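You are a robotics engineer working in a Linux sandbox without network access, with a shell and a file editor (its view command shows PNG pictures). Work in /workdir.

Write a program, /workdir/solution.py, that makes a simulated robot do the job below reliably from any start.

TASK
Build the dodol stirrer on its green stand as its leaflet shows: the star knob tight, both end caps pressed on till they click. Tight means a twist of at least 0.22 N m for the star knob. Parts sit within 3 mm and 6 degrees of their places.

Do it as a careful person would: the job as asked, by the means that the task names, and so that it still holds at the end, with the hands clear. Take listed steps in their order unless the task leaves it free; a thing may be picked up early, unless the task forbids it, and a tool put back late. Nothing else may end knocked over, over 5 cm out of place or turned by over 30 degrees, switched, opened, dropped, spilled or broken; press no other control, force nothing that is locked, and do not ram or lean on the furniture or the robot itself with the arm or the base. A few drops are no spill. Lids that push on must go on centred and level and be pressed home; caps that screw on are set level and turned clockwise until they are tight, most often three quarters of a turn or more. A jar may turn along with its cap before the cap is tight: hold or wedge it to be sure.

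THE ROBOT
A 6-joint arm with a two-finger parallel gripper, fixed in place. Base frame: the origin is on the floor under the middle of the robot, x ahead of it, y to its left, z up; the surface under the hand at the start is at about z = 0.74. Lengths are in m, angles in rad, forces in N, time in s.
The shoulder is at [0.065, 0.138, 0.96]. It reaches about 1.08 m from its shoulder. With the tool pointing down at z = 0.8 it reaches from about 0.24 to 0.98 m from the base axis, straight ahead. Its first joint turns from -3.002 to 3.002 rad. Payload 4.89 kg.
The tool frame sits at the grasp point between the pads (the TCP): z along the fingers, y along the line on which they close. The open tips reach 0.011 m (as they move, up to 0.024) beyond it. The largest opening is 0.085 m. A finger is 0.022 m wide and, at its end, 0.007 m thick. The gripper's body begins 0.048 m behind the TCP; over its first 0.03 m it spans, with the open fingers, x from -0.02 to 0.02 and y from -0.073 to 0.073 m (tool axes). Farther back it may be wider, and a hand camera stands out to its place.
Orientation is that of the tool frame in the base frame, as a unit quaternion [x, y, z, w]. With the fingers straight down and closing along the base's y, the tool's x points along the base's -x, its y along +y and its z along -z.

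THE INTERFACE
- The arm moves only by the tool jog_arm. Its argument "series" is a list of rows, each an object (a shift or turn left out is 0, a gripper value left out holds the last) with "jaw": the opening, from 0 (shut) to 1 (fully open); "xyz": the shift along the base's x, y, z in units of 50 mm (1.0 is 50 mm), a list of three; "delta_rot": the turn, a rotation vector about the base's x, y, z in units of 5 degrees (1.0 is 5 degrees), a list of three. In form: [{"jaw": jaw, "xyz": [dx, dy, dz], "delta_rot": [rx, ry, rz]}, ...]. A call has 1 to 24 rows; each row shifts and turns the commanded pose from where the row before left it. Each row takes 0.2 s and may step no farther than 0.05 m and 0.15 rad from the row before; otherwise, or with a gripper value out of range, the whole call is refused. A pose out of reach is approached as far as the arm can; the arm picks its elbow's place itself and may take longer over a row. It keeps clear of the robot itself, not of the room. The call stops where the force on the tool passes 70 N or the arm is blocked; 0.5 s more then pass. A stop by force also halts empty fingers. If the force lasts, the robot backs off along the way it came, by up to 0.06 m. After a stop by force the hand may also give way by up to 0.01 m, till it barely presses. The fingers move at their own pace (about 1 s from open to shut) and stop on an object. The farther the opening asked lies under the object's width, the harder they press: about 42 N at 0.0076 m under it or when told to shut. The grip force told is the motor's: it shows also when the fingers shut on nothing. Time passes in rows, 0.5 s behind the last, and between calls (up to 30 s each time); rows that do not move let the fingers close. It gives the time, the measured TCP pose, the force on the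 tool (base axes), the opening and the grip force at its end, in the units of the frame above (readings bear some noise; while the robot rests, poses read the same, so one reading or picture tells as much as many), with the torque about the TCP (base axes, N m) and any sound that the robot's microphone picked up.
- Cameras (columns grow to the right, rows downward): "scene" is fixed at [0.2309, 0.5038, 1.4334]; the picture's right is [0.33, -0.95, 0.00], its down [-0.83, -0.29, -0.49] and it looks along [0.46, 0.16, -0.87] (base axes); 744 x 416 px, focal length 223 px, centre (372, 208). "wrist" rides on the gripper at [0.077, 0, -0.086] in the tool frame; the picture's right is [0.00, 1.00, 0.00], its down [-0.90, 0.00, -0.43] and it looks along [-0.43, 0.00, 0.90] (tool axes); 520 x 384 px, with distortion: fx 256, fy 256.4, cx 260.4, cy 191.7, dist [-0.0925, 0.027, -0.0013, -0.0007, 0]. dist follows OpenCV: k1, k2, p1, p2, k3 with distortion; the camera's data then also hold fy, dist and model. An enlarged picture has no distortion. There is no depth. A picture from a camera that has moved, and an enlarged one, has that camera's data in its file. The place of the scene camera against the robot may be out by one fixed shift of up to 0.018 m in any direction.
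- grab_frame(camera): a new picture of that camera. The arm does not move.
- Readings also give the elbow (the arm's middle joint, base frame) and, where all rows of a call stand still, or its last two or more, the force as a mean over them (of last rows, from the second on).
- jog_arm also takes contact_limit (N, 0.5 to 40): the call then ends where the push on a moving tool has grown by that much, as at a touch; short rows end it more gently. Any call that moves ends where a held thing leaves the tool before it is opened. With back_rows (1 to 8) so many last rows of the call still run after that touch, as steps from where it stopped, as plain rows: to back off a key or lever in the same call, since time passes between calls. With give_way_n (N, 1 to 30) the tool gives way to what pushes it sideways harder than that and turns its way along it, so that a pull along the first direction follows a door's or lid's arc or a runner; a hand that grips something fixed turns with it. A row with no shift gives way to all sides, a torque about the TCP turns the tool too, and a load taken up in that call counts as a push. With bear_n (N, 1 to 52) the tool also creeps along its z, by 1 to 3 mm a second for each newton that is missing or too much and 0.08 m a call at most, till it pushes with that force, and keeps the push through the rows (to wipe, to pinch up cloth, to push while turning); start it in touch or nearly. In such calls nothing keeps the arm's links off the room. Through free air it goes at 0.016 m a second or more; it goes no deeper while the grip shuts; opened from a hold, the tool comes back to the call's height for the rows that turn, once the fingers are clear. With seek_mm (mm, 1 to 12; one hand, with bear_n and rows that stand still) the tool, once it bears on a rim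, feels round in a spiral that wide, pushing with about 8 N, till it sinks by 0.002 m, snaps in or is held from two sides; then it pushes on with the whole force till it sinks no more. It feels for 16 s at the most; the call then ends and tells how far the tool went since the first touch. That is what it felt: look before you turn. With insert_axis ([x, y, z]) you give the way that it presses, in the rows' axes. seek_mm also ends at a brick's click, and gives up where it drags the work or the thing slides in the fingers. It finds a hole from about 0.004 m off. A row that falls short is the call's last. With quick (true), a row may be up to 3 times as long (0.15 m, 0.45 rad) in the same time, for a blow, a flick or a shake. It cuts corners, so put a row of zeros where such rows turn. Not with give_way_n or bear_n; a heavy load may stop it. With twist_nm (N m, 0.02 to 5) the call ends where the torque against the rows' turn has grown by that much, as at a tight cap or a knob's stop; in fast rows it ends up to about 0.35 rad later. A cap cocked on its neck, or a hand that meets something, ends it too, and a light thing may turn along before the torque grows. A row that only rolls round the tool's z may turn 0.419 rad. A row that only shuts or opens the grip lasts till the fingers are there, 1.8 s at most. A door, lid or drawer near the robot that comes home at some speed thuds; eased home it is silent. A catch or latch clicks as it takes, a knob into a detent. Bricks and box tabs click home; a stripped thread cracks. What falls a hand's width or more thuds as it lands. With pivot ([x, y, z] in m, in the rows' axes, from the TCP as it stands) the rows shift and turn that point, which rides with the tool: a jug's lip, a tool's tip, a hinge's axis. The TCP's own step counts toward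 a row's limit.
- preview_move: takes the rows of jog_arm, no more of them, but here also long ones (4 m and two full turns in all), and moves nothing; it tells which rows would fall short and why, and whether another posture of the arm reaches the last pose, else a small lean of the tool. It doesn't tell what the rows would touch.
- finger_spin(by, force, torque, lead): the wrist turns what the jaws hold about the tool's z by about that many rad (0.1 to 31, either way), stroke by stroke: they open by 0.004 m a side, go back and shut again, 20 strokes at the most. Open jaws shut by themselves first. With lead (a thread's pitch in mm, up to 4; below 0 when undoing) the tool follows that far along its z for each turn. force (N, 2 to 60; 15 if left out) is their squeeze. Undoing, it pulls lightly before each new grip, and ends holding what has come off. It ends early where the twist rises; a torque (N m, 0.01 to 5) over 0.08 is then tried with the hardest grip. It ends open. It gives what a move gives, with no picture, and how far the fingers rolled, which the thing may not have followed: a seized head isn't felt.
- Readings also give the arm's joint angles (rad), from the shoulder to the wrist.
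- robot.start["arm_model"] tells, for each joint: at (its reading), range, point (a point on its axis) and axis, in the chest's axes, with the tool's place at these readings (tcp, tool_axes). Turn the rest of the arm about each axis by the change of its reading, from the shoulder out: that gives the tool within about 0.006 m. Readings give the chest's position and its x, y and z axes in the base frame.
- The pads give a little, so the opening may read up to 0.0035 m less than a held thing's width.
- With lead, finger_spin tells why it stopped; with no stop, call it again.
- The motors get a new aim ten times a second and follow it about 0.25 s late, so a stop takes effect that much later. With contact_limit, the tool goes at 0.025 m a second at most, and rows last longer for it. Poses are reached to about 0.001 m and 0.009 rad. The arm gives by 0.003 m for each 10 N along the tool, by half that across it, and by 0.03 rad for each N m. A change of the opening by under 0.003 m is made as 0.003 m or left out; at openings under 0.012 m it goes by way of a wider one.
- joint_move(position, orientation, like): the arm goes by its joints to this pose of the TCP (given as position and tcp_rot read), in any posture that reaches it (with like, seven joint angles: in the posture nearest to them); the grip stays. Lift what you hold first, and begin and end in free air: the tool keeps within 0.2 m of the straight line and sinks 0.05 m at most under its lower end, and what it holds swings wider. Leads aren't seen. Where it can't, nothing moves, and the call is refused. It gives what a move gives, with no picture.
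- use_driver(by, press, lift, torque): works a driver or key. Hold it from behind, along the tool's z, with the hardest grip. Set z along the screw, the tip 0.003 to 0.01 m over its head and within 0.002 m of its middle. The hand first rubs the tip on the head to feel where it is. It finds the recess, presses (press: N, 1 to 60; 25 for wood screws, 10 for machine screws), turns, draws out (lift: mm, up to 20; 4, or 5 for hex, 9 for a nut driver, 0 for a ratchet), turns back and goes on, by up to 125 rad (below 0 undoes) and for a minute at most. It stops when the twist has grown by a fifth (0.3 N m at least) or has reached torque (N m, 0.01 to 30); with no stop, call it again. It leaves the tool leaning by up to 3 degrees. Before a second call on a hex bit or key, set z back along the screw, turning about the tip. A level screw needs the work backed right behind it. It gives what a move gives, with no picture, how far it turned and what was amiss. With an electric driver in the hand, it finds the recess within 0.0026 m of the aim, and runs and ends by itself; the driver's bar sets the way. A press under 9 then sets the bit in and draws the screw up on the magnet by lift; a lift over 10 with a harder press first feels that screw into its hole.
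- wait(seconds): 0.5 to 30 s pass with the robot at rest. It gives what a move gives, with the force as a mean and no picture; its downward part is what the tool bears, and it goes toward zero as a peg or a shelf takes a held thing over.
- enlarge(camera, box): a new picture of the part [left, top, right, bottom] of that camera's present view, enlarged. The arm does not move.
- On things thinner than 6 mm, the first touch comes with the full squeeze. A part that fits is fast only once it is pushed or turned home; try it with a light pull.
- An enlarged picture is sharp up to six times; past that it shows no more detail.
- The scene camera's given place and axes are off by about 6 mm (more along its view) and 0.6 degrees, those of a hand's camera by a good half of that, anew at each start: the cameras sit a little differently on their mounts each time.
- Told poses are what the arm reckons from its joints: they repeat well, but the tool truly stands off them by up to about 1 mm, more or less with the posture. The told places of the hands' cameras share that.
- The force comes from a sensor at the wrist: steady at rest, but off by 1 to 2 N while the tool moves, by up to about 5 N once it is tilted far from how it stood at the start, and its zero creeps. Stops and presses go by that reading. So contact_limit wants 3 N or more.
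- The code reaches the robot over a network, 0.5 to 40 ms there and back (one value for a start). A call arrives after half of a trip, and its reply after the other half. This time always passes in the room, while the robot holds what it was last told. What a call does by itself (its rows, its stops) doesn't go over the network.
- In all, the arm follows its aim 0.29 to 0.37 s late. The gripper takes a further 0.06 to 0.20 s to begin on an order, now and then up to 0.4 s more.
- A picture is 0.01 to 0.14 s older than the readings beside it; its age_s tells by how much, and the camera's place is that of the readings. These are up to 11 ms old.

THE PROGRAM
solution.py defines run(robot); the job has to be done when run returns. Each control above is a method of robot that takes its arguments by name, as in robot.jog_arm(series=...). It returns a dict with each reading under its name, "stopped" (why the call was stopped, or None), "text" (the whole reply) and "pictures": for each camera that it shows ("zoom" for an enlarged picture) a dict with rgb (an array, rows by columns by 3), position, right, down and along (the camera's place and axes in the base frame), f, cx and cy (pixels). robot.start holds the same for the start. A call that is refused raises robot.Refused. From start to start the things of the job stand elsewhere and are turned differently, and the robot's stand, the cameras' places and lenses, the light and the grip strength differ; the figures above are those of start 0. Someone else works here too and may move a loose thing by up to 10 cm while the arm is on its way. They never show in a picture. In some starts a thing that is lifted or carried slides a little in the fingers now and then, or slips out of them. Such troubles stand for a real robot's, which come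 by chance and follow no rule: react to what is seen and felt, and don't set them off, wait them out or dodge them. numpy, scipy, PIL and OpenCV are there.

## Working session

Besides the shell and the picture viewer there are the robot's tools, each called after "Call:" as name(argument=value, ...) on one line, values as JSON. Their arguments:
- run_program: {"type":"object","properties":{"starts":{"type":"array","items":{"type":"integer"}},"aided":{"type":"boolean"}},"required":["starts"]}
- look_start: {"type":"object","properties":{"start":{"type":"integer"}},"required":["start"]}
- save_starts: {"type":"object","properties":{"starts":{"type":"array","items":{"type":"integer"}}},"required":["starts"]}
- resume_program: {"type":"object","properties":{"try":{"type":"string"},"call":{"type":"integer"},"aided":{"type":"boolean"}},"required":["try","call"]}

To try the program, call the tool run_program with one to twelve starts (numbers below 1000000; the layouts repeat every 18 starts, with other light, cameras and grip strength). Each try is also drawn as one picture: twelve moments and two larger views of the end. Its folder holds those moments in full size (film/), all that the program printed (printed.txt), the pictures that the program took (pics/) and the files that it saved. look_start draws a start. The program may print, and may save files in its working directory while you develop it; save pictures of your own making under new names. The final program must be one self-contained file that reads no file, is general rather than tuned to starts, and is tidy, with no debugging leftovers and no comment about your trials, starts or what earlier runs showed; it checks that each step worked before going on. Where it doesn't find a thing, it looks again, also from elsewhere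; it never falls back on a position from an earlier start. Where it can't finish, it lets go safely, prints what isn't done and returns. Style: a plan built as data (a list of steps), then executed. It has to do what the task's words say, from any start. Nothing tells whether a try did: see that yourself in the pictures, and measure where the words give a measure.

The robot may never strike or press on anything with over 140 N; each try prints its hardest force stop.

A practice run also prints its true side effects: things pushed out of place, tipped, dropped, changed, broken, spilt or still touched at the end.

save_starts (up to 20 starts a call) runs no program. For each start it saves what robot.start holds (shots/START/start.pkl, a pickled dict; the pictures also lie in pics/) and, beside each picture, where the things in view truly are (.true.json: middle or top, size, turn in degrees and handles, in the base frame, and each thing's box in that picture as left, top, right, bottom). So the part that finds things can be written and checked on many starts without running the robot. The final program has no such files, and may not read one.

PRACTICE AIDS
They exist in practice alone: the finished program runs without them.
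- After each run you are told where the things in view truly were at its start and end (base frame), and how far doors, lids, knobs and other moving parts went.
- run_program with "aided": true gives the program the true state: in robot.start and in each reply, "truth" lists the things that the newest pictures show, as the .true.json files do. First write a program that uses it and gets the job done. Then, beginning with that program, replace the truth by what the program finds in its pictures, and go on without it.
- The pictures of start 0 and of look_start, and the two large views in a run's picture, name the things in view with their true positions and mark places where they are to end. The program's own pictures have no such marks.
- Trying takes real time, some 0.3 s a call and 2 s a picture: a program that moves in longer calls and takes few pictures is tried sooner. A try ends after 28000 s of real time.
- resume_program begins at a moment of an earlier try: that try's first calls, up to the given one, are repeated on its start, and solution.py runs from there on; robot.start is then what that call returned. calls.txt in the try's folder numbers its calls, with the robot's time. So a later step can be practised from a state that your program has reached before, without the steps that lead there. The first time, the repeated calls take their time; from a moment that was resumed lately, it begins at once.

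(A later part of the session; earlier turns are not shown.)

```bash
cd /workdir/dev; cat p4_search.py
```

```text
from p3_fit import *  # DEV
from p2_parts import *  # DEV


# ---------------------------------------------------------------- searching a picture for a thing

# A colour is a set of ramps (weights, from, to) over red less green, green less blue and lightness, all against the table's.
COLOURS = {
    'green': [((-1, 0, 0), 0.14, 0.28), ((0, 1, 0), -0.3, -0.15)],
    'yellow': [((0, 1, 0), 0.27, 0.45)],
    'red': [((1, 0, 0), 0.28, 0.42), ((1, -1, 0), 0.2, 0.35)],
    'blue': [((0, -1, 0), 0.18, 0.32)],
    'brown': [((1, -0.45, -0.12), 0.04, 0.1), ((-1, 0, 0), -0.45, -0.35), ((1, 0, 0), 0.02, 0.08)],
    'wood': [((1, 1, 0.3), 0.12, 0.25), ((1, 0, 0), 0.02, 0.07)],
    'black': [((-1, -1, 0), 0.06, 0.16), ((0, 0, -1), -0.15, 0.25), ((1, 0, 0), -0.27, -0.18), ((0, 1, 0), -0.33, -0.23)],
    'white': [((-1, -1, 0), 0.06, 0.14), ((0, 0, 1), 0.15, 0.4), ((1, 0, 0), -0.25, -0.17)],
    'grey': [((-1, -1, 0), 0.06, 0.16), ((1, 0, 0), -0.22, -0.15)],
    'mirror': [],
}


def likeness(tone, colour, table):
    """How much each pixel looks like a colour, from 0 to 1."""
    shade = (tone - table) @ np.array([[1, -1, 0], [0, 1, -1], [1 / 3, 1 / 3, 1 / 3]], np.float32).T
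    like = np.full(tone.shape[:-1], 1.0 if COLOURS[colour] else 0.0, np.float32)
    for weights, low, high in COLOURS[colour]:
        like *= np.clip((shade @ np.float32(weights) - low) / (high - low), 0, 1)
    return like


@functools.cache
def rests(kind):
    """The attitudes in which a kind lies still on a level top, the upright one first."""
    planes = ConvexHull(kind.shape.corners - kind.weight_at).equations
    planes = planes[np.argsort(-planes[:, 3])]
    plumb = -planes[:, 3:] * planes[:, :3]
    steady = (plumb @ planes[:, :3].T + planes[:, 3]).max(1) < 0.005 * MM
    downs = []
    for down in planes[steady, :3]:
        alike = np.array([apply(spin(a), down) for a in np.arange(0, 2 * np.pi, 2 * np.pi / (kind.fold or 48))])
        if all((alike @ known).max() < np.cos(12 * DEG) for known in downs):
            downs.append(down)
    return [rot(swing(down, -EZ)) for down in sorted(downs, key=lambda down: down[2])]


def template_size(kind):
    return np.clip(kind.shape.radius / (1.4 * MM), 18, 45)


@functools.cache
def attitudes(kind, which):
    """Turns to try, with the height of the middle for each: 'upright', 'resting' or 'any'."""
    step = 4.5 / template_size(kind)
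    headings = lambda fold: [spin(a)[:3, :3] for a in np.linspace(0, 2 * np.pi / fold, int(2 * np.pi / fold / step) + 1, endpoint=False)]
    turns = headings(kind.fold) if kind.fold else [np.eye(3)]
    if which == 'resting':
        turns += [H @ R for R in rests(kind)[1:] for H in headings(1)]
    if which == 'any':
        step = 0.22
        rolls = headings(kind.fold) if kind.fold else [np.eye(3)]
        turns = [rot(swing(EZ, up)) @ H for up in sphere(260) for H in rolls]
    turns = np.array(turns)
    return turns, TABLE_Z + 4 * MM - ((kind.shape.corners - kind.shape.middle) @ turns[:, 2].T).min(0)


@functools.cache
class Templates:
    """How a kind looks from all sides: points on its visible edges and on its visible paint, in its own frame."""
    SIDES = sphere(260)
    EDGE_POINTS, PAINT_POINTS = 72, 24

    def __init__(self, kind):
        self.kind = kind
        n = len(self.SIDES)
        self.ready = np.zeros(n, bool)
        self.points, self.ways = np.zeros((2, n, self.EDGE_POINTS, 3), np.float32)
        self.paint = np.zeros((n, self.PAINT_POINTS, 3), np.float32)

    def _make(self, k):
        shape, side = self.kind.shape, self.SIDES[k]
        axes = rot(swing(EZ, -side))
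        away = max(0.45, 2.5 * shape.radius)
        eye = Eye(pose(axes, shape.middle + away * side), 280 * away / shape.radius, 1000, 1000)
        number, points = outline(shape, np.eye(4), eye, count=300)
        pick = np.linspace(0, len(points) - 1, self.EDGE_POINTS).astype(int)
        self.points[k] = points[pick]
        self.ways[k] = unit(shape.edges[number[pick], 1] - shape.edges[number[pick], 0])
        spots = painted_spots(self.kind, np.eye(4), eye)
        self.paint[k] = spots[np.linspace(0, len(spots) - 1, self.PAINT_POINTS).astype(int)]
        self.ready[k] = True

    def seen_from(self, sides):
        nearest = np.argmax(sides @ self.SIDES.T, axis=1)
        for k in set(nearest[~self.ready[nearest]]):
            self._make(k)
        return self.points[nearest], self.ways[nearest], self.paint[nearest]


def painted_spots(kind, T, view, others=None):
    """Points of a thing's paint that a view shows, in the thing's frame."""
    seen = inv(view.camera) @ T
    there = apply(seen, kind.spots)
    faces = [apply(seen, kind.shape.faces), view.hidden] + ([] if others is None else [apply(inv(view.camera), others)])
    return kind.spots[view.inside(view.pixels(there)) & ~covered(there, np.concatenate(faces))]


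def edge_maps(tone, bins=8):
    """For each direction across an edge: how surely such an edge lies at or next to a pixel."""
    dx, dy = (cv2.Sobel(tone, cv2.CV_32F, *d) / 8 for d in ((1, 0), (0, 1)))
    dx, dy = (np.dstack([d.mean(2), d - d.mean(2, keepdims=True)]) for d in (dx, dy))
    xx, yy, xy = (dx * dx).sum(2), (dy * dy).sum(2), (dx * dy).sum(2)
    power = xx + yy
    strength = power / (power + 0.04 ** 2) * np.sqrt(power / (cv2.dilate(power, np.ones((3, 3))) + 1e-9))
    maps = []
    for k in range(bins):
        agree = ((xx - yy) * np.cos(2 * np.pi * k / bins) + 2 * xy * np.sin(2 * np.pi * k / bins)) / (power + 1e-9)
        found = cv2.dilate((strength * np.maximum(agree, 0) ** 2).astype(np.float32), np.ones((2, 2)))
        found = cv2.GaussianBlur(found, (0, 0), 0.7)
        maps.append(found - 0.7 * cv2.blur(found, (15, 15)))
    return np.array(maps)


def match_templates(kind, view, spot, turns, heights, slack, size, keep):
    """The best poses of a kind whose middle shows near a spot, among the turns with their middles' heights."""
    shape, camera = kind.shape, view.camera
    pixel = view.project(spot)
    zoom = size / (shape.radius * view.scale(spot))
    reach = int(np.ceil(slack / shape.radius * size / 2)) * 2
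    half = int(1.7 * size) + reach + 3
    fine = int(np.ceil(1 / zoom))
    warp = np.c_[fine * zoom * np.eye(2), fine * (half + 0.5 - zoom * pixel) - 0.5]
    tone = cv2.warpAffine(view.tone, warp, (fine * (2 * half + 1),) * 2, borderMode=cv2.BORDER_REPLICATE)
    tone = cv2.GaussianBlur(cv2.resize(tone, (2 * half + 1,) * 2, interpolation=cv2.INTER_AREA), (0, 0), 0.5)
    maps = np.concatenate([edge_maps(tone), likeness(tone, kind.colour, view.source.table)[None]])
    middles = view.on_plane(np.tile(pixel, (len(turns), 1)), heights[:, None])
    sides = np.einsum('hji,hj->hi', turns, unit(camera[:3, 3] - middles))
    points, ways, paint = Templates(kind).seen_from(sides)
    to_camera = (camera[:3, :3].T @ turns).transpose(0, 2, 1)
    origin = apply(inv(camera), middles)[:, None]
    flat = lambda local: (view.pixels((local - shape.middle) @ to_camera + origin) - pixel) * zoom
    at = flat(points)
    along = flat(points + 1e-3 * ways) - at
    layer = np.round(np.arctan2(along[..., 0], -along[..., 1]) / np.pi * 8).astype(int) % 8
    layer = np.c_[layer, np.full(paint.shape[:2], 8)]
    at = np.clip(np.round(np.concatenate([at, flat(paint)], 1)).astype(int), reach + 1 - half, half - reach - 1) + half
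    weight = np.r_[np.full(points.shape[1], 1 / points.shape[1]), np.full(paint.shape[1], 0.4 / paint.shape[1])].astype(np.float32)
    windows = np.lib.stride_tricks.sliding_window_view(maps, (2 * reach + 1,) * 2, (1, 2))
    scores, shifts = [], []
    for h in range(len(turns)):
        total = weight @ windows[layer[h], at[h, :, 1] - reach, at[h, :, 0] - reach].reshape(len(weight), -1)
        best = total.argmax()
        scores.append(total[best])
        shifts.append(divmod(best, 2 * reach + 1)[::-1])
    found = []
    for h in np.argsort(scores)[::-1][:30 * keep]:
        middle = view.on_plane(pixel + (np.array(shifts[h]) - reach) / zoom, heights[h])
        T = pose(turns[h], middle - turns[h] @ shape.middle)
        if all(apart(kind, T, other) > 0.3 * shape.radius for other in found):
            found.append(T)
        if len(found) == keep:
            break
    return found


def apart(kind, A, B):
    """How far the farthest corner of a thing moves between two poses, turns that don't show aside."""
    B = nearest_twin(kind, B, A)
    corners = kind.shape.corners[::len(kind.shape.corners) // 24 + 1]
    return np.linalg.norm(apply(A, corners) - apply(B, corners), axis=1).max()


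def nearest_twin(kind, T, like):
    """Of the poses that look the same as T, the one nearest to another."""
    turn = heading(inv(T) @ like)
    period = 2 * np.pi / kind.fold if kind.fold else 1e-9
    return T @ spin(turn - wrap(turn, period))


def matches(kind, T, views, spread, others=None, count=260):
    """The edges near a thing's outline in each view that shows it, with the spread in pixels."""
    middle = apply(T, kind.shape.middle)
    for view in views:
        visible = outline(kind.shape, T, view, others, count) if view.takes_in(middle, kind.shape.radius) else [[]]
        if len(visible[0]) > 5:
            width = max(spread * view.scale(middle), 0.9)
            yield view, Match(kind.shape, T, view, visible, int(2.2 * width + 2)), width


def solve(terms, doubt, drift=0.0):
    """The step that lays outlines on their edges. `doubt` is each unknown's spread, `drift` how far it has gone already."""
    firm = 1 / np.asarray(doubt) ** 2
    step = np.zeros(len(firm))
    for _ in range(5):
        H, g = np.diag(firm), -firm * (step + drift)
        for match, J, width in terms:
            off, weight = match.pull(J @ step, width)
            weight = 0.2 * match.trust * weight / width ** 2
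            H, g = H + (J.T * weight) @ J, g + J.T @ (weight * off)
        step = step + np.linalg.solve(H, g)
    return step


FREE = np.array([0.25, 0.25, 0.25, 0.02, 0.02, 0.006])
UPRIGHT = np.array([1e-6, 1e-6, 0.25, 0.02, 0.02, 0.006])
ON_LEVEL = np.array([1e-6, 1e-6, 0.25, 0.02, 0.02, 1e-6])


def refine(kind, T, views, spreads, doubt=FREE, others=None, count=260, frame=None):
    """Fits a pose to the edges in the views; gives the pose and the share of its outline that was found.

    `doubt` tells how far it may turn about and shift along the axes of `frame`, by default the base's axes at its middle.
    """
    about = apply(T, kind.shape.middle) if frame is None else frame[:3, 3]
    axes = np.eye(6) if frame is None else np.kron(np.eye(2), frame[:3, :3])
    drift = np.zeros(6)
    for spread in spreads:
        terms = [(match, match.by_body(about) @ axes, width) for _, match, width in matches(kind, T, views, spread * MM, others, count)]
        if not terms:
            return T, 0.0
        step = solve(terms, doubt, drift)
        turn, way = (axes @ step).reshape(2, 3)
        T, about, drift = moved(turned(T, turn, about), way), about + way, drift + step
    return T, np.concatenate([match.support(J @ step, width) for match, J, width in terms]).mean()


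def best_fit(kind, guesses, views, spreads, doubt, others=None, frame=None):
    """Fits from several first guesses and gives the best result; the first guess is preferred a little."""
    rough = [refine(kind, T, views, spreads[:2], doubt, others, 130, frame) for T in guesses]
    order = np.argsort([-support - 0.03 * (k == 0) for k, (_, support) in enumerate(rough)])
    return max((refine(kind, guesses[k], views, spreads, doubt, others, frame=frame) for k in order[:3]), key=lambda fit: fit[1])


def calibrate(things, views, cameras, spreads, room):
    """Corrects the cameras' mounts, and the places of things that stand level, until the views agree."""
    doubt = np.r_[np.tile([0.02] * 3 + [0.01] * 3, len(cameras)), np.tile(ON_LEVEL, len(things))]
    for spread in spreads:
        terms = []
        for k, thing in enumerate(things, len(cameras)):
            for view, match, width in matches(thing.kind, thing.T, views, spread * MM, room.faces_round(thing), 400):
                J = np.zeros((len(match.points), len(doubt) // 6, 6))
                J[:, k] = match.by_body(thing.middle)
                J[:, cameras.index(view.source)] = match.by_mount()
                terms.append((match, J.reshape(len(J), -1), width))
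        steps = solve(terms, doubt).reshape(-1, 6)
        for camera, step in zip(cameras, steps):
            camera.mount = camera.mount @ pose(rot(step[:3]), step[3:])
        for thing, step in zip(things, steps[len(cameras):]):
            thing.T = moved(turned(thing.T, step[:3], thing.middle), step[3:])
```

```bash
cd /workdir/dev; wc -l p*.py; cat build.py; cat p9_work.py
```

```text
   223 p1_geometry.py
   288 p2_parts.py
   176 p3_fit.py
   248 p4_search.py
   143 p5_room.py
   160 p5b_find.py
   254 p6_motion.py
   260 p7_grips.py
   267 p8_survey.py
   585 p9_work.py
  2604 total
"""python build.py [final] : joins the parts into solution.py"""
import sys
final='final' in sys.argv
out=''
for f in 'p1_geometry p2_parts p3_fit p4_search p5_room p5b_find p6_motion p7_grips p8_survey p9_work'.split():
    lines=[l for l in open(f'/workdir/dev/{f}.py').read().split('\n') if not l.endswith('# DEV') and not (final and l.endswith('# LOG'))]
    out+=('\n\n\n' if out else '')+'\n'.join(lines).strip('\n')
if not final: out+='\n\n\n'+open('/workdir/dev/devlog.py').read()
open(sys.argv[-1] if sys.argv[-1].endswith('.py') and len(sys.argv)>1 else '/workdir/solution.py','w').write(out.rstrip('\n')+'\n')
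from p8_survey import *  # DEV


# ---------------------------------------------------------------- the plan

@dataclasses.dataclass
class Step:
    """One part to fit. Lengths are in mm, angles in degrees from the line that leads from the ring to the post."""
    kind: Kind
    parent: Kind            # what it goes on
    seat: tuple             # its origin in the parent's frame
    entry: float            # how far above its seat it first meets something
    heading: float = 0.0
    follows: tuple = None   # (kind, ratio): it has to turn that much with another part
    rests: float = 0.0      # how far above its seat it comes to rest before it is made fast
    finish: str = None      # what makes it fast
    thing: Thing = None
    done: bool = False


def leaflet_plan():
    return [
        Step(PAN, STAND, (0, 0, 10), 13),
        Step(SHAFT, PAN, (0, 0, 5), 30),
        *(Step(PADDLE, SHAFT, tuple(SLOT_X * bearing(a * DEG) + 2 * EZ), 49, a, (SHAFT, 1)) for a in (0, 120, -120)),
        Step(ARM, STAND, (0, 0, 105), 27),
        Step(KNOB, STAND, (STUD_X, 0, 118.6), 14.5, rests=8, finish='tighten'),
        Step(BUSH, ARM, (0, 0, 0.5), 57),
        Step(LARGE, SHAFT, (0, 0, 115), 33, 0, (SHAFT, 1)),
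        Step(SMALL, ARM, (AXLE_X, 0, 25), 69, 15, (LARGE, -28 / 12)),
        Step(CRANK, SMALL, (0, 0, 44), 24, -75, (SMALL, 1)),
        Step(YELLOW, LARGE, (0, 0, 22), 11, rests=1.3, finish='click'),
        Step(BLUE, ARM, (AXLE_X, 0, 83), 11, rests=1.3, finish='click'),
    ]


# ---------------------------------------------------------------- doing the work

KNOB_TORQUE, KNOB_PITCH = 0.32, 1.25
# How far a pose may be off in turn about and shift along three axes: the tool's for a held thing, else the base's.
AS_TAKEN = np.array([0.006, 0.01, 0.006, 0.002, 0.0005, 0.0002])
SLIDING = np.array([0.01, 0.08, 0.02, 0.003, 0.0005, 0.003])
ON_SEAT = np.array([1e-6, 1e-6, 0.04, 0.001, 0.001, 1e-6])
BOLTED = np.array([1e-6, 1e-6, 0.001, 0.001, 0.001, 1e-6])
SEATED = np.array([0.015, 0.015, 0.06, 0.0005, 0.0005, 0.003])


class Worker:
    def __init__(self, robot, plan):
        self.driver = Driver(robot)
        self.lookout = Lookout(self.driver)
        self.plan = plan
        self.held = self.grip = self.width = None
        self.free_force = np.zeros(3)

    @property
    def room(self):
        return self.lookout.room

    # ---- where things go

    def step_of(self, kind):
        return next(step for step in self.plan if step.kind is kind)

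    def parent_of(self, step):
        return self.room.stand if step.parent is STAND else self.step_of(step.parent).thing

    def seat(self, step):
        """The pose that a step's part is to have, given the parts that are in place."""
        zero = heading(self.room.frame)
        parent = self.room.stand.T if step.parent is STAND else self.pose_of(self.step_of(step.parent))
        turn = step.heading * DEG
        if step.follows:
            leader = self.step_of(step.follows[0])
            turn += step.follows[1] * wrap(heading(self.pose_of(leader)) - zero - leader.heading * DEG)
        return spin(zero + turn, apply(parent, np.array(step.seat) * MM))

    def pose_of(self, step):
        return step.thing.T if step.thing else self.seat(step)

    def to_come(self):
        """The parts that are still to be fitted, as they will stand."""
        return [Thing(step.kind, self.seat(step)) for step in self.plan if not step.thing]

    def stages(self, thing, space):
        """Makers of the places at which a thing may be put down on its way: upright, then lying in one way after another."""
        kind, room = thing.kind, self.room
        spots = functools.cache(lambda: free_spots(self.lookout.space([thing], self.to_come()), room, kind.shape.radius, 2))

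        def upright():
            if kind is not PADDLE:
                return resting_places(kind, space, spots(), np.eye(3))
            return [Place(kind, T, space, 0.05 * drop, drop * MM, entry=49 * MM) for T in room.holders() for drop in (0, 8)
                    if space.ground(apply(T, np.outer([-0.015, 0, 0.015], EX))).max() < TABLE_Z + 12 * MM]

        return [upright] + [lambda R=R: resting_places(kind, space, spots(), R) for R in lying_attitudes(kind, thing.T)]

    def next_hop(self, thing, step, toll, without=()):
        """How to take a thing towards its seat, or with no step to anywhere out of the way: (cost, number of the grip, place)."""
        space = self.lookout.space([thing, *without])
        start, stages = Place(thing.kind, thing.T, space), self.stages(thing, space)
        if step is None:
            return way_to(start, stages[0](), stages[1:], toll)
        goal = Place(step.kind, self.seat(step), space, 0, step.rests * MM, 500 if step.kind is KNOB else 2, step.entry * MM)
        goal.step = step
        return way_to(start, [goal], stages, toll)

    def in_the_way(self):
        """The loose things that lie where the stirrer will stand, or so near that they could hardly be taken later."""
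        pan = self.to_come()[:1]
        footprint, found = Space(self.room, pan), []
        for thing in [thing for thing in self.room.things if thing.loose and thing.kind is not PAN]:
            points = apply(thing.T, thing.kind.shape.cloud()) * [1, 1, 0] + (TABLE_Z + 12 * MM) * EZ
            if np.linalg.norm(points - self.room.frame[:3, 3], axis=1).min() < 0.2:
                now = ease(thing, self.lookout.space([thing]))
                if footprint.gap(points) < 7 or ease(thing, self.lookout.space([thing], pan)) > now + 2:
                    found.append((now, thing))
        return [thing for _, thing in sorted(found, key=lambda entry: entry[0])]

    # ---- taking and carrying

    def load(self):
        return None if self.held is None else apply(self.grip, self.held.kind.shape.cloud(max(4 * MM, self.held.kind.shape.radius / 14)))

    def above(self, tool, space, least, opening):
        """The first pose over a tool pose at which the hand and its load are well clear of everything."""
        best = -np.inf, moved(tool, least * EZ)
        for rise in least + np.arange(0, 0.2, 0.02):
            T = moved(tool, rise * EZ)
            q = self.driver.arm.joints(T, 0.0)
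            if q is not None:
                gap = min(space.hand_gap(T, opening, 12), space.arm_gap(q), 12 if self.held is None else space.gap(apply(T, self.load()), 12))
                best = max(best, (gap, T), key=lambda option: option[0])
                if gap >= 12:
                    break
        return best[1]

    def go_over(self, tool, least, opening=None):
        space = self.lookout.space([self.held])
        T = self.above(tool, space, least, self.driver.width if opening is None else opening)
        if not self.driver.travel(T, space, self.load(), opening):
            raise Trouble('no free way')
        return T

    def withdraw(self):
        """Raises the hand till it, and what it holds, is in free air."""
        tool = self.driver.tool
        T = self.above(tool, self.lookout.space([self.held]), 0.06, self.driver.width)
        start = moved(tool, 20 * MM * (EZ if self.held else way_out(tool)))
        T = moved(T, (start[:3, 3] - tool[:3, 3]) * [1, 1, 0])
        stopped = self.driver.follow(self.driver.line(tool, start, 7 * MM) + self.driver.line(start, T, 20 * MM))
        if stopped:
            raise Trouble(stopped)

    def pick(self, thing, choose):
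        """Takes a thing with the grip that `choose` gives; returns the place that the grip was chosen for."""
        driver, kind = self.driver, thing.kind
        for _ in range(3):
            planned = thing.T
            cost, number, place = choose()
            if number is None:
                raise Blocked(thing)
            grip = grips(kind)[number]
            twin = inv(planned) @ Place(kind, planned, place.space).hold(number)[1]
            note('pick', kind.name, cost, 'w', grip.width / MM, 'slant', grip.slant / DEG, 'to', place.T, place.step is not None)  # LOG
            tool = planned @ twin @ grip.T
            over = self.go_over(tool, 0.08, jaw_room(place.space, tool, grip.width)[1])
            self.lookout.observe(thing)
            tool = nearest_twin(kind, thing.T, planned) @ twin @ grip.T
            if apart(kind, thing.T, planned) < 2.5 * MM and strain(place.space, tool, grip.width) < np.inf:
                break
        else:
            raise Trouble(f'no steady view of the {kind.name}')
        top = apply(thing.T, kind.shape.corners)[:, 2].max() if kind not in (PAN, ARM, CRANK) else 0
        rise = max(top - apply(tool, Hand.at(grip.width).extremes)[:, 2].min() + 8 * MM, 30 * MM)
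        if np.linalg.norm((driver.tool - over)[:3, 3]) > 5 * MM:
            self.go_over(tool, 0.08)
        driver.straight(moved(tool, rise * way_out(tool)), 25 * MM)
        if self.lookout.in_sight(thing) > 0.5:
            self.lookout.observe(thing)
        if apart(kind, thing.T, planned) > 5 * MM:
            raise Trouble(f'the {kind.name} has moved')
        thing.T = nearest_twin(kind, thing.T, planned) @ twin
        tool = thing.T @ grip.T
        driver.straight(moved(tool, rise * way_out(tool)))
        stopped = driver.straight(tool, 5 * MM, contact_limit=8)
        short = (driver.tool[:3, 3] - tool[:3, 3]) @ way_out(tool)
        note('down', bool(stopped), (driver.tool[:3, 3] - tool[:3, 3]) / MM)  # LOG
        if short > 3 * MM:
            raise self.fumbled(thing, tool, 'the fingers did not get down')
        if stopped:
            driver.straight(moved(driver.tool, 1.2 * MM * way_out(tool)))
        driver.set_jaws(0.0)
        note('shut', driver.width / MM, driver.reply['grip_force'], reading=True)  # LOG
        if not -(7.5 if kind is KNOB else 4.5) * MM < driver.width - grip.width < 2.5 * MM:
            self.let_go(grip.width, place.space)
            raise self.fumbled(thing, tool, 'the grip was bad')
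        self.held, self.width = thing, driver.width
        self.grip = moved(inv(grip.T), (inv(driver.tool) @ tool)[:3, 3] * [1, 0, 1])
        thing.fitted, thing.level, thing.views, thing.mishaps = False, False, [], 0
        self.withdraw()
        return place

    def fumbled(self, thing, tool, why):
        """Notes a tool pose at which taking or leaving a thing has failed; gives the trouble."""
        thing.sure, thing.mishaps = False, thing.mishaps + 1
        self.room.mishaps.append(tool)
        return Trouble(f'{why} ({thing.kind.name})')

    def let_go(self, width, space):
        self.driver.set_jaws(jaw_room(space, moved(self.driver.tool, 2 * MM * EZ), width)[1])
        self.held = None
        self.withdraw()

    def check_hold(self, also=()):
        """Looks at the held thing, and at more points, and finds how it sits in the fingers now. Gives the picture."""
        driver, thing = self.driver, self.held
        kind = thing.kind
        if driver.width < self.width - 5 * MM:
            raise Trouble(f'the {kind.name} slipped out of the fingers')
        view = self.lookout.glance([*apply(driver.tool @ self.grip, kind.shape.corners), *also], 6 * MM)
        tool, expected = view.tool, view.tool @ self.grip
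        others = self.room.faces_near(apply(expected, kind.shape.middle), kind.shape.radius, [thing])
        T, support = refine(kind, expected, [view], [1.5, 1, 0.6, 0.45], AS_TAKEN, others, frame=tool)
        guesses = [moved(turned(expected, turn * DEG * tool[:3, 1], tool[:3, 3]), -slide * MM * way_out(tool))
                   for turn in (0, 7, -7, 15, -15) for slide in (0, 4, 8)]
        guesses += [guess @ spin(turn * DEG) for guess in guesses[:3] for turn in (5, -5) if kind in (SHAFT, SMALL)]
        slid, better = best_fit(kind, guesses, [view], [3, 2, 1.2, 0.7, 0.45], SLIDING, others, tool)
        note('hold', kind.name, support, motion(tool, expected, T), 'or', better, motion(tool, expected, slid), driver.width / MM, view=view, show=[(kind, T), (kind, slid)], truth=(kind, T))  # LOG
        thing.T = slid if better > support + 0.1 else T
        self.grip = inv(tool) @ thing.T
        if max(support, better) < 0.25:
            raise Trouble(f'the {kind.name} does not sit right in the fingers')
        return view

    # ---- putting down and fitting

    def put(self, place):
        """Brings the held thing to a place and lets it go there."""
        thing, step = self.held, place.step
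        self.check_hold()
        lifted = lambda T: moved(T, (place.drop + MM) * EZ) @ inv(self.grip)
        twin = inv(place.T) @ min(twins(thing.kind, place.T), key=lambda T: strain(place.space, lifted(T), self.width))
        parent = self.parent_of(step) if step else self.room.one(BOARD) if place.entry else self.room.stand
        from_parent = inv(parent.T) @ place.T
        goal = lambda: (self.seat(step) if step else parent.T @ from_parent) @ twin
        self.go_over(goal() @ inv(self.grip), place.entry + 0.035)
        if place.entry:
            self.insert(goal, place, parent)
        else:
            self.line_up(goal, place, None)
            if self.lower(goal(), place.drop) > place.drop + 5 * MM:
                raise self.fumbled(thing, goal() @ inv(self.grip), 'something was in the way')
        if step and thing.kind is KNOB:
            self.start_thread(goal())
        if step and thing.kind in (LARGE, SMALL, CRANK):
            self.turn_home(step)
        self.driver.relax(self.free_force)
        thing.T = moved(goal() @ inv(twin), (place.drop if step else 0) * EZ)
        self.let_go(self.width, place.space)
        if step:
            self.verify(step, thing)
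        else:
            self.lookout.observe(thing)

    def insert(self, goal, place, parent):
        """Lowers the held thing into its opening. Where it misses or jams, it is lifted and lined up anew."""
        inside = place.entry - 4 * MM
        for attempt in range(4):
            if attempt:
                self.driver.relax(self.free_force)
                self.carry(moved(goal(), (place.entry + 0.02) * EZ), 6 * MM)
            self.line_up(goal, place, parent)
            height = self.lower(goal(), place.drop)
            if height > inside and attempt:
< truncated lines 297-327 >
...ing.kind, thing.T, [view], [1.5, 1, 0.6, 0.45], BOLTED if bolted else ON_SEAT, others)
        if turning and not bolted:
            guesses = [thing.T @ spin(turn * DEG) for turn in (0, 3, -3, 6, -6, 10, -10, 14, -14)]
            spun, better = best_fit(thing.kind, guesses, [view], [2, 1.2, 0.7, 0.45], ON_SEAT, others)
            T, support = (spun, better) if better > support + 0.08 else (T, support)
        note('parent', thing.kind.name, support, motion(thing.T, thing.T, T), view=view, show=[(thing.kind, T)] + ([(self.held.kind, self.held.T)] if self.held else []), truth=(thing.kind, T))  # LOG
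        if support > 0.4:
            thing.T = T

    def height_over(self, T):
        return (self.driver.tool @ self.grip)[2, 3] - T[2, 3]

    def lower(self, T, drop):
        """Lowers the held thing till it stands on something; gives its height over a pose."""
        stopped = self.carry(moved(T, (drop - 1.5 * MM) * EZ), 3 * MM, contact_limit=7)
        note('lower', bool(stopped), ((self.driver.tool @ self.grip)[:3, 3] - T[:3, 3]) / MM, reading=True)  # LOG
        return self.height_over(T)

    def seek(self, T):
        """Feels for the opening that the held thing has missed."""
        self.driver.follow([self.driver.tool] * 2, bear_n=12, seek_mm=3, insert_axis=[0, 0, -1])
        note('seek', self.driver.reply['stopped'], ((self.driver.tool @ self.grip)[:3, 3] - T[:3, 3]) / MM, reading=True)  # LOG
        return self.height_over(T)

    def work_in(self, T, drop, height):
        """Bears on the held thing, twisting and rocking it a little, till it is down."""
        driver, kind = self.driver, self.held.kind
        phases = np.linspace(0, 2 * np.pi, 21)[1:]
        for push, twist, rock in ((6, 3, 0), (8, 8, 0.6), (8, 4, 1.2), (18, 8, 0.6)):
            if height < drop + 1.8 * MM:
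                break
            twist = min(twist, 1.5) if kind in (PAN, PADDLE, ARM) else twist
            pivot = apply(driver.tool @ self.grip, (STUD_X * MM if kind is ARM else 0, 0, 0))
            sways = np.c_[rock * np.sin(2 * phases), rock * np.sin(3 * phases), twist * np.sin(phases)] * DEG
            driver.bear([turned(driver.tool, sway, pivot) for sway in sways], push)
            height = self.height_over(T)
            note('work', push, driver.reply['stopped'], ((driver.tool @ self.grip)[:3, 3] - T[:3, 3]) / MM, reading=True)  # LOG
            driver.relax(self.free_force)
        return height

    def turn_about(self, point, angle):
        """Tool poses for a turn about an upright axis."""
        count = int(abs(angle) / self.driver.TURN) + 1
        return [turned(self.driver.tool, angle * k / count * EZ, point) for k in range(1, count + 1)]

    def turn_home(self, step):
        """Turns a seated wheel, and with it the drive, to stand as in the leaflet."""
        seat = self.seat(step)
        error = wrap(heading(seat) - heading(self.room.frame) - step.heading * DEG)
        note('home', error / DEG)  # LOG
        if abs(error) > DEG:
            self.driver.relax(self.free_force)
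            self.driver.follow(self.turn_about(seat[:3, 3], -error), twist_nm=0.4)
            for thing in self.room.all(SHAFT) + self.room.all(PADDLE) if step.kind is LARGE else ():
                thing.T = turned(thing.T, -error * EZ, seat[:3, 3])

    def start_thread(self, T):
        """Gives the held knob its first turn without letting go, and tries it with a light pull."""
        driver = self.driver
        low, high = driver.arm.limits[5] + [0.3, -0.3]
        for push in (6, 10, 14):
            driver.bear([driver.tool] * 3 + self.turn_about(T[:3, 3], driver.joints[5] - low), push)
            note('back', self.height_over(T) / MM, driver.reply['stopped'], driver.joints[5], reading=True)  # LOG
            driver.bear(self.turn_about(T[:3, 3], driver.joints[5] - high), push)
            note('forth', self.height_over(T) / MM, driver.reply['stopped'], driver.joints[5], reading=True)  # LOG
            driver.relax(self.free_force)
            pull = (self.free_force - driver.feel(2.5 * MM * EZ))[2]
            note('pull', pull, self.height_over(T) / MM)  # LOG
            if pull > 3:
                return
        raise Trouble('the star knob does not take the thread')

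    def verify(self, step, thing):
        """Looks whether a part that was let go sits in its place; only then does it count as fitted. Gives how high it sits."""
        kind, expected, others = thing.kind, thing.T, self.room.faces_round(thing)
        if kind is PAN:
            self.lookout.view_of(thing)
        view = self.lookout.glance(apply(expected, kind.shape.corners))
        likely = self.lookout.by_handles(expected, view, others) if kind is PAN else expected

        def fit(rises, turns):
            turns = (0,) if kind is PAN or not kind.fold else turns
            guesses = [moved(likely @ spin(turn * DEG), rise * MM * EZ) for rise in rises for turn in turns]
            return best_fit(kind, guesses, [view], [2.5, 1.5, 0.9, 0.55], SEATED, others)

        T, support = fit((0, 4, 9), range(0, 60, 10) if kind is KNOB else (0, 4, -4, 8, -8, 13, -13))
        if support < 0.55:
            period = 360 / (kind.fold or 1)
            further = fit((0,), wrap(np.arange(0, period, 5), period)), fit(np.arange(12, step.entry + 5, 4), (0, 8, -8))
            T, support = max((T, support + 0.04), *further, key=lambda entry: entry[1])
        high, turn = T[2, 3] - expected[2, 3], wrap(heading(T) - heading(expected))
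        note('verify', kind.name, support, motion(expected, expected, T), view=view, show=[(kind, T)], truth=(kind, T))  # LOG
        askew = kind in (PAN, SHAFT) and abs(turn) > 3 * DEG
        thing.sure = support > 0.38
        thing.fitted = thing.sure and (kind is KNOB or not (high > 2.7 * MM or tilt(T) > 4 * DEG or askew))
        step.thing = thing if thing.fitted else None
        if not thing.sure:
            raise Trouble(f'the {kind.name} is not to be seen in its place')
        if thing.fitted:
            thing.T = expected @ spin(turn if kind.fold else 0)
            self.locate(thing, view)
        else:
            thing.T, thing.views = T, [view]
            self.lookout.tell_arms_apart(thing)
        return high

    # ---- making fast

    def upright_hand(self, point, opening, space):
        """The best pose with the fingers straight down and their tips at a point."""
        poses = [pose(tool_facing(azimuth, 0), point + tip_reach(opening) * EZ) for azimuth in np.arange(0, 360, 15) * DEG]
        costs = [strain(space, T, opening) + 0.1 * angle_between(T, self.driver.tool) for T in poses]
        return poses[int(np.argmin(costs))]

    def tighten(self, step):
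        """Screws the knob down till the twist is reached, and looks whether it is down."""
        driver, knob, width = self.driver, step.thing, 39 * MM
        space = self.lookout.space([knob])
        tool = self.upright_hand(apply(knob.T, 9 * MM * EZ), width, space)
        self.go_over(tool, 0.05, width + 2 * JAW_CLEARANCE)
        if driver.straight(tool, 8 * MM, contact_limit=10):
            raise Trouble('the fingers met something at the star knob')
        for _ in range(6):
            stopped = driver.call('finger_spin', by=25, force=25, torque=KNOB_TORQUE, lead=KNOB_PITCH)
            note('spin', (driver.tool[2, 3] - tool[2, 3]) / MM, stopped, reading=True)  # LOG
            if stopped:
                break
        self.let_go(width + JAW_CLEARANCE, space)
        knob.T = self.seat(step)
        if self.verify(step, knob) > 2.7 * MM or 'torque' not in (stopped or ''):
            raise Trouble('the star knob is not tight')

    def click(self, step):
        """Presses a cap home with the shut fingertips, harder and harder till it is heard to snap."""
        driver, cap = self.driver, step.thing
        top = apply(cap.T, cap.kind.shape.corners)[:, 2].max()
        tool = self.upright_hand(np.r_[cap.T[:2, 3], top], 0.0, self.lookout.space([cap, self.parent_of(step)]))
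        self.go_over(tool, 0.03, 0.0)
        driver.straight(moved(tool, 6 * MM * EZ), 15 * MM)
        free = driver.feel()
        driver.straight(moved(tool, -3 * MM * EZ), 3 * MM, contact_limit=5)
        for push in (18, 27, 36, 45, 52):
            if self.snapped():
                break
            driver.bear([driver.tool] * 6, push)
            note('press', push, (driver.tool[:3, 3] - tool[:3, 3]) / MM, driver.sounds[-1:], reading=True)  # LOG
        driver.relax(free)
        self.withdraw()
        if not self.snapped():
            self.verify(step, cap)
            raise Trouble(f'the {cap.kind.name} has not clicked')
        cap.T = self.seat(step)

    def snapped(self):
        """Whether the last thing heard of the cap in hand was that it went on."""
        return [sound for sound in self.driver.sounds if sound != 'thud'][-1:] in (['snap'], ['click'])

    # ---- the steps

    def move(self, thing, step, depth=0):
        """Takes a thing to its seat, changing grip as often as need be; with no step, only out of the way."""
        for hops in range(5):
            try:
                place = self.pick(thing, lambda: self.next_hop(thing, step, 2 + 2 * hops))
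            except Blocked:
                self.make_room(thing, step, depth)
                continue
            self.put(place)
            if step is None or step.thing:
                return
        raise Trouble(f'the {thing.kind.name} does not get to its place')

    def make_room(self, thing, step, depth):
        """Moves away a loose neighbour that keeps the hand from a thing."""
        near = [other for other in self.room.things if other.loose and other is not thing]
        near.sort(key=lambda other: np.linalg.norm(other.middle - thing.middle) - other.kind.shape.radius)
        for count in (1, 2, 3) if depth < 2 else ():
            for others in itertools.combinations(near[:4], count):
                if self.next_hop(thing, step, 2, others)[1] is not None:
                    return self.move(others[0], None, depth + 1)
        raise Trouble(f'no way to take the {thing.kind.name}')

    def do(self, step):
        """Fits a step's part and makes it fast."""
        if not step.thing:
            for _ in range(12 if step.kind is PAN else 0):
                things = self.in_the_way()
                if not things:
                    break
                self.move(things[0], None)
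            things = [thing for thing in self.room.all(step.kind) if thing.loose]
            if not things:
                raise Trouble(f'the {step.kind.name} is not to be found')
            if step.follows:
                leader = self.step_of(step.follows[0]).thing
                self.locate(leader, self.lookout.glance(apply(leader.T, leader.kind.shape.corners)), turning=True)
            self.driver.sounds.clear()
            self.move(min(things, key=lambda thing: ease(thing, self.lookout.space([thing])) + 3 * tilt(thing.T) + thing.mishaps), step)
        if step.finish:
            getattr(self, step.finish)(step)
        step.done = True

    def persist(self, step, attempts=8):
        """Does a step. After each trouble the hand is emptied and the table looked over."""
        for attempt in range(1, attempts + 1):
            try:
                if not self.lookout.ready:
                    self.lookout.first_look()
                elif attempt > 1:
                    self.lookout.take_stock()
                return self.do(step)
            except TROUBLES as trouble:
                note('TROUBLE', step.kind.name, repr(trouble), '' if isinstance(trouble, Trouble) else __import__('traceback').format_exc())  # LOG
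                if self.lookout.ready:
                    self.free_hand(step)
                if attempt == attempts:
                    raise

    def inspect(self):
        """Draws the hand back and looks the stirrer over; a part that should show in its place and doesn't is not done."""
        self.lookout.view_of(self.step_of(LARGE).thing)
        view = self.lookout.glance(np.concatenate([apply(step.thing.T, step.kind.shape.corners) for step in self.plan]))
        for step in self.plan:
            others = self.room.faces_round(step.thing)
            if len(outline(step.kind.shape, step.thing.T, view, others)[0]) > 35:
                step.done = refine(step.kind, step.thing.T, [view], [2.5, 1.5, 0.9], SEATED, others)[1] > 0.3
                note('inspect', step.kind.name, refine(step.kind, step.thing.T, [view], [2.5, 1.5, 0.9], SEATED, others)[1])  # LOG
        note('final', 'view', view=view, show=[(step.kind, step.thing.T) for step in self.plan])  # LOG

    def set_down(self):
        """Lowers whatever is in the fingers onto a free spot of the table, by feel."""
        driver, thing = self.driver, self.held
        space = self.lookout.space([thing])
        self.withdraw()
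        for spot in free_spots(self.lookout.space([thing], self.to_come()), self.room, thing.kind.shape.radius + 0.03, 3):
            points = apply(driver.tool, np.r_[self.load(), Hand.at(self.width).extremes])
            way = spot - apply(driver.tool @ self.grip, thing.kind.shape.middle)
            tool = moved(driver.tool, np.r_[way[:2], TABLE_Z - points[:, 2].min()])
            q = driver.arm.joints(tool)
            if q is not None and space.arm_gap(q) > 4:
                self.go_over(tool, 0.06)
                break
        driver.straight(moved(driver.tool, (TABLE_Z - driver.tool[2, 3]) * EZ), 4 * MM, contact_limit=6)

    def free_hand(self, step):
        """Gets the hand empty and into free air. A part that was lost over its seat may have dropped onto it."""
        driver, thing = self.driver, self.held
        for _ in range(3):
            with contextlib.suppress(*TROUBLES):
                driver.feel()
                if thing and driver.width > 2 * MM:
                    self.set_down()
                break
        with contextlib.suppress(*TROUBLES):
            if thing:
                thing.T, thing.sure, self.held = driver.tool @ self.grip, False, None
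                driver.set_jaws(min(max(driver.width, self.width) + JAW_CLEARANCE, FULL_OPENING))
            self.withdraw()
            if thing and thing.kind is step.kind and np.linalg.norm((thing.T - self.seat(step))[:2, 3]) < 15 * MM:
                thing.T = moved(self.seat(step), step.rests * MM * EZ)
                self.verify(step, thing)


class Blocked(Trouble):
    """There is no room for the hand at a thing."""


def run(robot):
    plan = leaflet_plan()
    worker = Worker(robot, plan)
    begin(worker)  # LOG
    try:
        for step in plan:
            worker.persist(step)
        worker.inspect()
    except TROUBLES as trouble:
        print(f'Stopped: {trouble}.')
    left = [step.kind.name for step in plan if not step.done]
    print('Not done: ' + ', '.join(left) if left else 'The stirrer is built.')
    finish(worker)  # LOG
```

```bash
cd /workdir/dev; python build.py; python build.py final /workdir/tmp/final.py; python -m py_compile /workdir/solution.py /workdir/tmp/final.py && echo ok; python -m pyflakes /workdir/tmp/final.py 2>&1 | head; sed -n 290,330p p9_work.py; cat devlog.py
```

```text
ok
python3.13: No module named pyflakes
            mouth = apply(goal(), self.held.kind.shape.corners * [1, 1, 0]) + place.entry * EZ
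            view = self.check_hold([*mouth, *(mouth - 0.02 * EZ)] if parent else ())
            if parent:
                self.locate(parent, view, place.step and place.step.follows)
            over = moved(goal(), (max(place.entry, place.drop) + rise) * EZ)
            if rise > 0.01:
                self.carry(over, 10 * MM)
                self.free_force = self.driver.feel()
            else:
                self.carry(over, 10 * MM, contact_limit=10)

    def locate(self, thing, view, turning=False):
        """Fits the place and heading of a thing that stands at a known height, and may be free to turn, to a picture."""
        others, bolted = self.room.faces_round(thing), thing.kind in (STAND, ARM)
        if len(outline(thing.kind.shape, thing.T, view, others)[0]) < (10 if bolted else 35):
            return
        T, support = refine(thing.kind, thing.T, [view], [1.5, 1, 0.6, 0.45], BOLTED if bolted else ON_SEAT, others)
        if turning and not bolted:
            guesses = [thing.T @ spin(turn * DEG) for turn in (0, 3, -3, 6, -6, 10, -10, 14, -14)]
            spun, better = best_fit(thing.kind, guesses, [view], [2, 1.2, 0.7, 0.45], ON_SEAT, others)
            T, support = (spun, better) if better > support + 0.08 else (T, support)
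        note('parent', thing.kind.name, support, motion(thing.T, thing.T, T), view=view, show=[(thing.kind, T)] + ([(self.held.kind, self.held.T)] if self.held else []), truth=(thing.kind, T))  # LOG
        if support > 0.4:
            thing.T = T

    def height_over(self, T):
        return (self.driver.tool @ self.grip)[2, 3] - T[2, 3]

    def lower(self, T, drop):
        """Lowers the held thing till it stands on something; gives its height over a pose."""
        stopped = self.carry(moved(T, (drop - 1.5 * MM) * EZ), 3 * MM, contact_limit=7)
        note('lower', bool(stopped), ((self.driver.tool @ self.grip)[:3, 3] - T[:3, 3]) / MM, reading=True)  # LOG
        return self.height_over(T)

    def seek(self, T):
        """Feels for the opening that the held thing has missed."""
        self.driver.follow([self.driver.tool] * 2, bear_n=12, seek_mm=3, insert_axis=[0, 0, -1])
        note('seek', self.driver.reply['stopped'], ((self.driver.tool @ self.grip)[:3, 3] - T[:3, 3]) / MM, reading=True)  # LOG
        return self.height_over(T)

    def work_in(self, T, drop, height):
# development logging, pasted into the development build only
import json as _json, os as _os, pickle as _pickle, time as _time
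_S = {'n': 0, 'w': None, 't0': _time.time(), 'trouble': 0}


def _fmt(x):
    if isinstance(x, Thing):
        x = x.T, getattr(x, 'level', None)
        return _fmt(x[0]) + (' level' if x[1] else '')
    if isinstance(x, np.ndarray) and x.shape == (4, 4):
        room = _S['w'].room
        L = inv(room.frame) @ x
        return '<%.1f %.1f %.1f h%.1f t%.1f>' % (*L[:3, 3] / MM, heading(L) / DEG, tilt(L) / DEG)
    if isinstance(x, (np.ndarray, list, tuple)):
        return '[' + ' '.join(_fmt(v) for v in x) + ']'
    if isinstance(x, (float, np.floating)):
        return '%.2g' % x if 0.01 <= abs(x) < 1 else '%.1f' % x
    return str(x)


def _draw(view, show):
    im = cv2.resize(view.rgb[:, :, ::-1], None, fx=2, fy=2, interpolation=cv2.INTER_CUBIC) if view.width < 800 else view.rgb[:, :, ::-1].copy()
    s = im.shape[1] / view.width
    for k, (kind, T) in enumerate(show):
        for u in view.project(apply(T, outline(kind.shape, T, view, count=300)[1])):
            cv2.circle(im, tuple(((u + 0.5) * s - 0.5).round().astype(int).tolist()), 1, (0, 255, 255) if k % 2 == 0 else (255, 0, 255), -1)
    return im


def _pack(view):
    return dict(jpg=cv2.imencode('.jpg', view.rgb, [1, 97, cv2.IMWRITE_JPEG_SAMPLING_FACTOR, cv2.IMWRITE_JPEG_SAMPLING_FACTOR_444])[1], told=view.told, f=view.f, centre=view.centre,
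                hidden=view.hidden.astype(np.float32), cam=[k for k, c in _S['w'].driver.cameras.items() if c is view.source][0], tool=getattr(view, 'tool', None))


def _state():
    w = _S['w']
    return dict(things=[(t.kind.name, t.T, t.fitted, t.level, t is w.held) for t in w.room.things], side=w.room.side, back=w.room.back, grip=w.grip, reply={k: v for k, v in w.driver.reply.items() if k not in ('pictures', 'truth')}, truth=_S.get('truth'),
                cams={k: (c.mount, c.table) for k, c in w.driver.cameras.items()})


def motion(frame, A, B):
    D = inv(frame) @ B @ inv(A) @ frame
    return '(%.1f %.1f %.1f | %.1f %.1f %.1f)' % (*D[:3, 3] / MM, *rotvec(D) / DEG)


_NAMES = {'pan': 'stirrer pan', 'paddle': 'stirrer paddle'}


def _truth(kind, T):
    entries = [t for t in _S.get('truth') or [] if t['name'] == _NAMES.get(kind.name, kind.name) and 'centre' in t]
    if not entries:
        return ''
    c = apply(T, (kind.shape.corners.min(0) + kind.shape.corners.max(0)) / 2)
    t = min(entries, key=lambda t: np.linalg.norm(c - t['centre']))
    e = _S['w'].room.frame[:3, :3].T @ (c - t['centre']) / MM
    yaw = wrap(np.arctan2(T[1, 0], T[0, 0]) - t['yaw'] * DEG, 2 * np.pi / (1 if kind is SHAFT else kind.fold or 1e9)) / DEG
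    return ' ERR %.0f %.0f %.0f y%.0f t%.0f' % (*e, yaw, tilt(T) / DEG - t['tilt'])


class _Spy:
    def __init__(self, robot):
        self._robot, self.start, self.Refused = robot, robot.start, robot.Refused

    def __getattr__(self, name):
        def call(**kw):
            reply = getattr(self._robot, name)(**kw)
            if reply.get('truth'):
                _S['truth'] = reply['truth']
            extra = {k: v for k, v in reply.items() if k not in _USUAL}
            if name != 'enlarge' and extra:
                _S['extra'] = extra
                if any('sound' in k or 'hear' in k or 'mic' in k for k in extra):
                    with open('log.txt', 'a') as f:
                        f.write('%4d SOUND %s\n' % (reply['time_s'], reply.get('heard')))
            with open('replies.txt', 'a') as f:
                if name != 'enlarge':
                    f.write('%s %s\n   %s\n' % (name, {k: (len(v) if k == 'series' else v) for k, v in kw.items()}, reply['text'].replace('\n', ' | ')))
            return reply
        return call


_USUAL = {'position', 'tcp_rot', 'wrist_force', 'mean force', 'torque', 'grip_width', 'grip_force', 'joint angles', 'stopped', 'text', 'time_s', 'pictures', 'truth', 'elbow', 'chest position', 'chest axes'}


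def note(*args, view=None, show=(), truth=None, reading=False):
    w = _S['w']
    tag = ''
    if reading:
        r = w.driver.reply
        args += ('F', list(np.round(r['wrist_force'], 1)), 'M', r['torque'], 'w', r['grip_width'] / MM)
    if truth is not None:
        args += (_truth(*((truth.kind, truth.T) if isinstance(truth, Thing) else truth)),)
    if view is not None:
        _S['n'] += 1
        tag = ' #%d' % _S['n']
        im = _draw(view, show)
        cv2.putText(im, '%d %s %s' % (_S['n'], args[0], args[1]), (8, 30), 0, 1, (0, 0, 255), 2)
        cv2.imwrite('dbg/%03d.jpg' % _S['n'], im)
        _pickle.dump(dict(_state(), view=_pack(view), show=[(k.name, T) for k, T in show], args=_fmt(list(args))), open('dbg/%03d.pkl' % _S['n'], 'wb'))
    if args[0] == 'TROUBLE' and w.room is not None:
        _S['trouble'] += 1
        _pickle.dump(_state(), open('dbg/trouble%d.pkl' % _S['trouble'], 'wb'))
    with open('log.txt', 'a') as f:
        f.write('%4d %s%s\n' % (w.driver.reply['time_s'], ' '.join(_fmt(a) for a in args).replace('\n', ' | '), tag))


def snapshot(lookout, views):
    _S['n'] += 1
    _pickle.dump(dict(_state(), views=[_pack(v) for v in views]), open('dbg/stock%03d.pkl' % _S['n'], 'wb'))
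    m = lookout.driver.cameras['wrist'].mount
    note('stock', _S['n'], 'missing', [k.name for k, _ in lookout.missing()], 'mount', rotvec(m) / DEG, m[:3, 3] / MM, 'walls', lookout.room.side * 1000, lookout.room.back * 1000)


def begin(worker):
    _os.makedirs('dbg', exist_ok=True)
    _S['w'] = worker
    worker.driver.robot = _Spy(worker.driver.robot)
    _pickle.dump({k: v for k, v in worker.driver.robot.start.items()}, open('dbg/start.pkl', 'wb'))


def finish(worker):
    note('END')
    _pickle.dump(_state(), open('dbg/end.pkl', 'wb'))
    import resource
    print('sim %d s, real %d s, cpu %d s, %d MB, troubles %d' % (worker.driver.reply['time_s'], _time.time() - _S['t0'], _time.process_time(), resource.getrusage(0).ru_maxrss // 1024, _S['trouble']))
```

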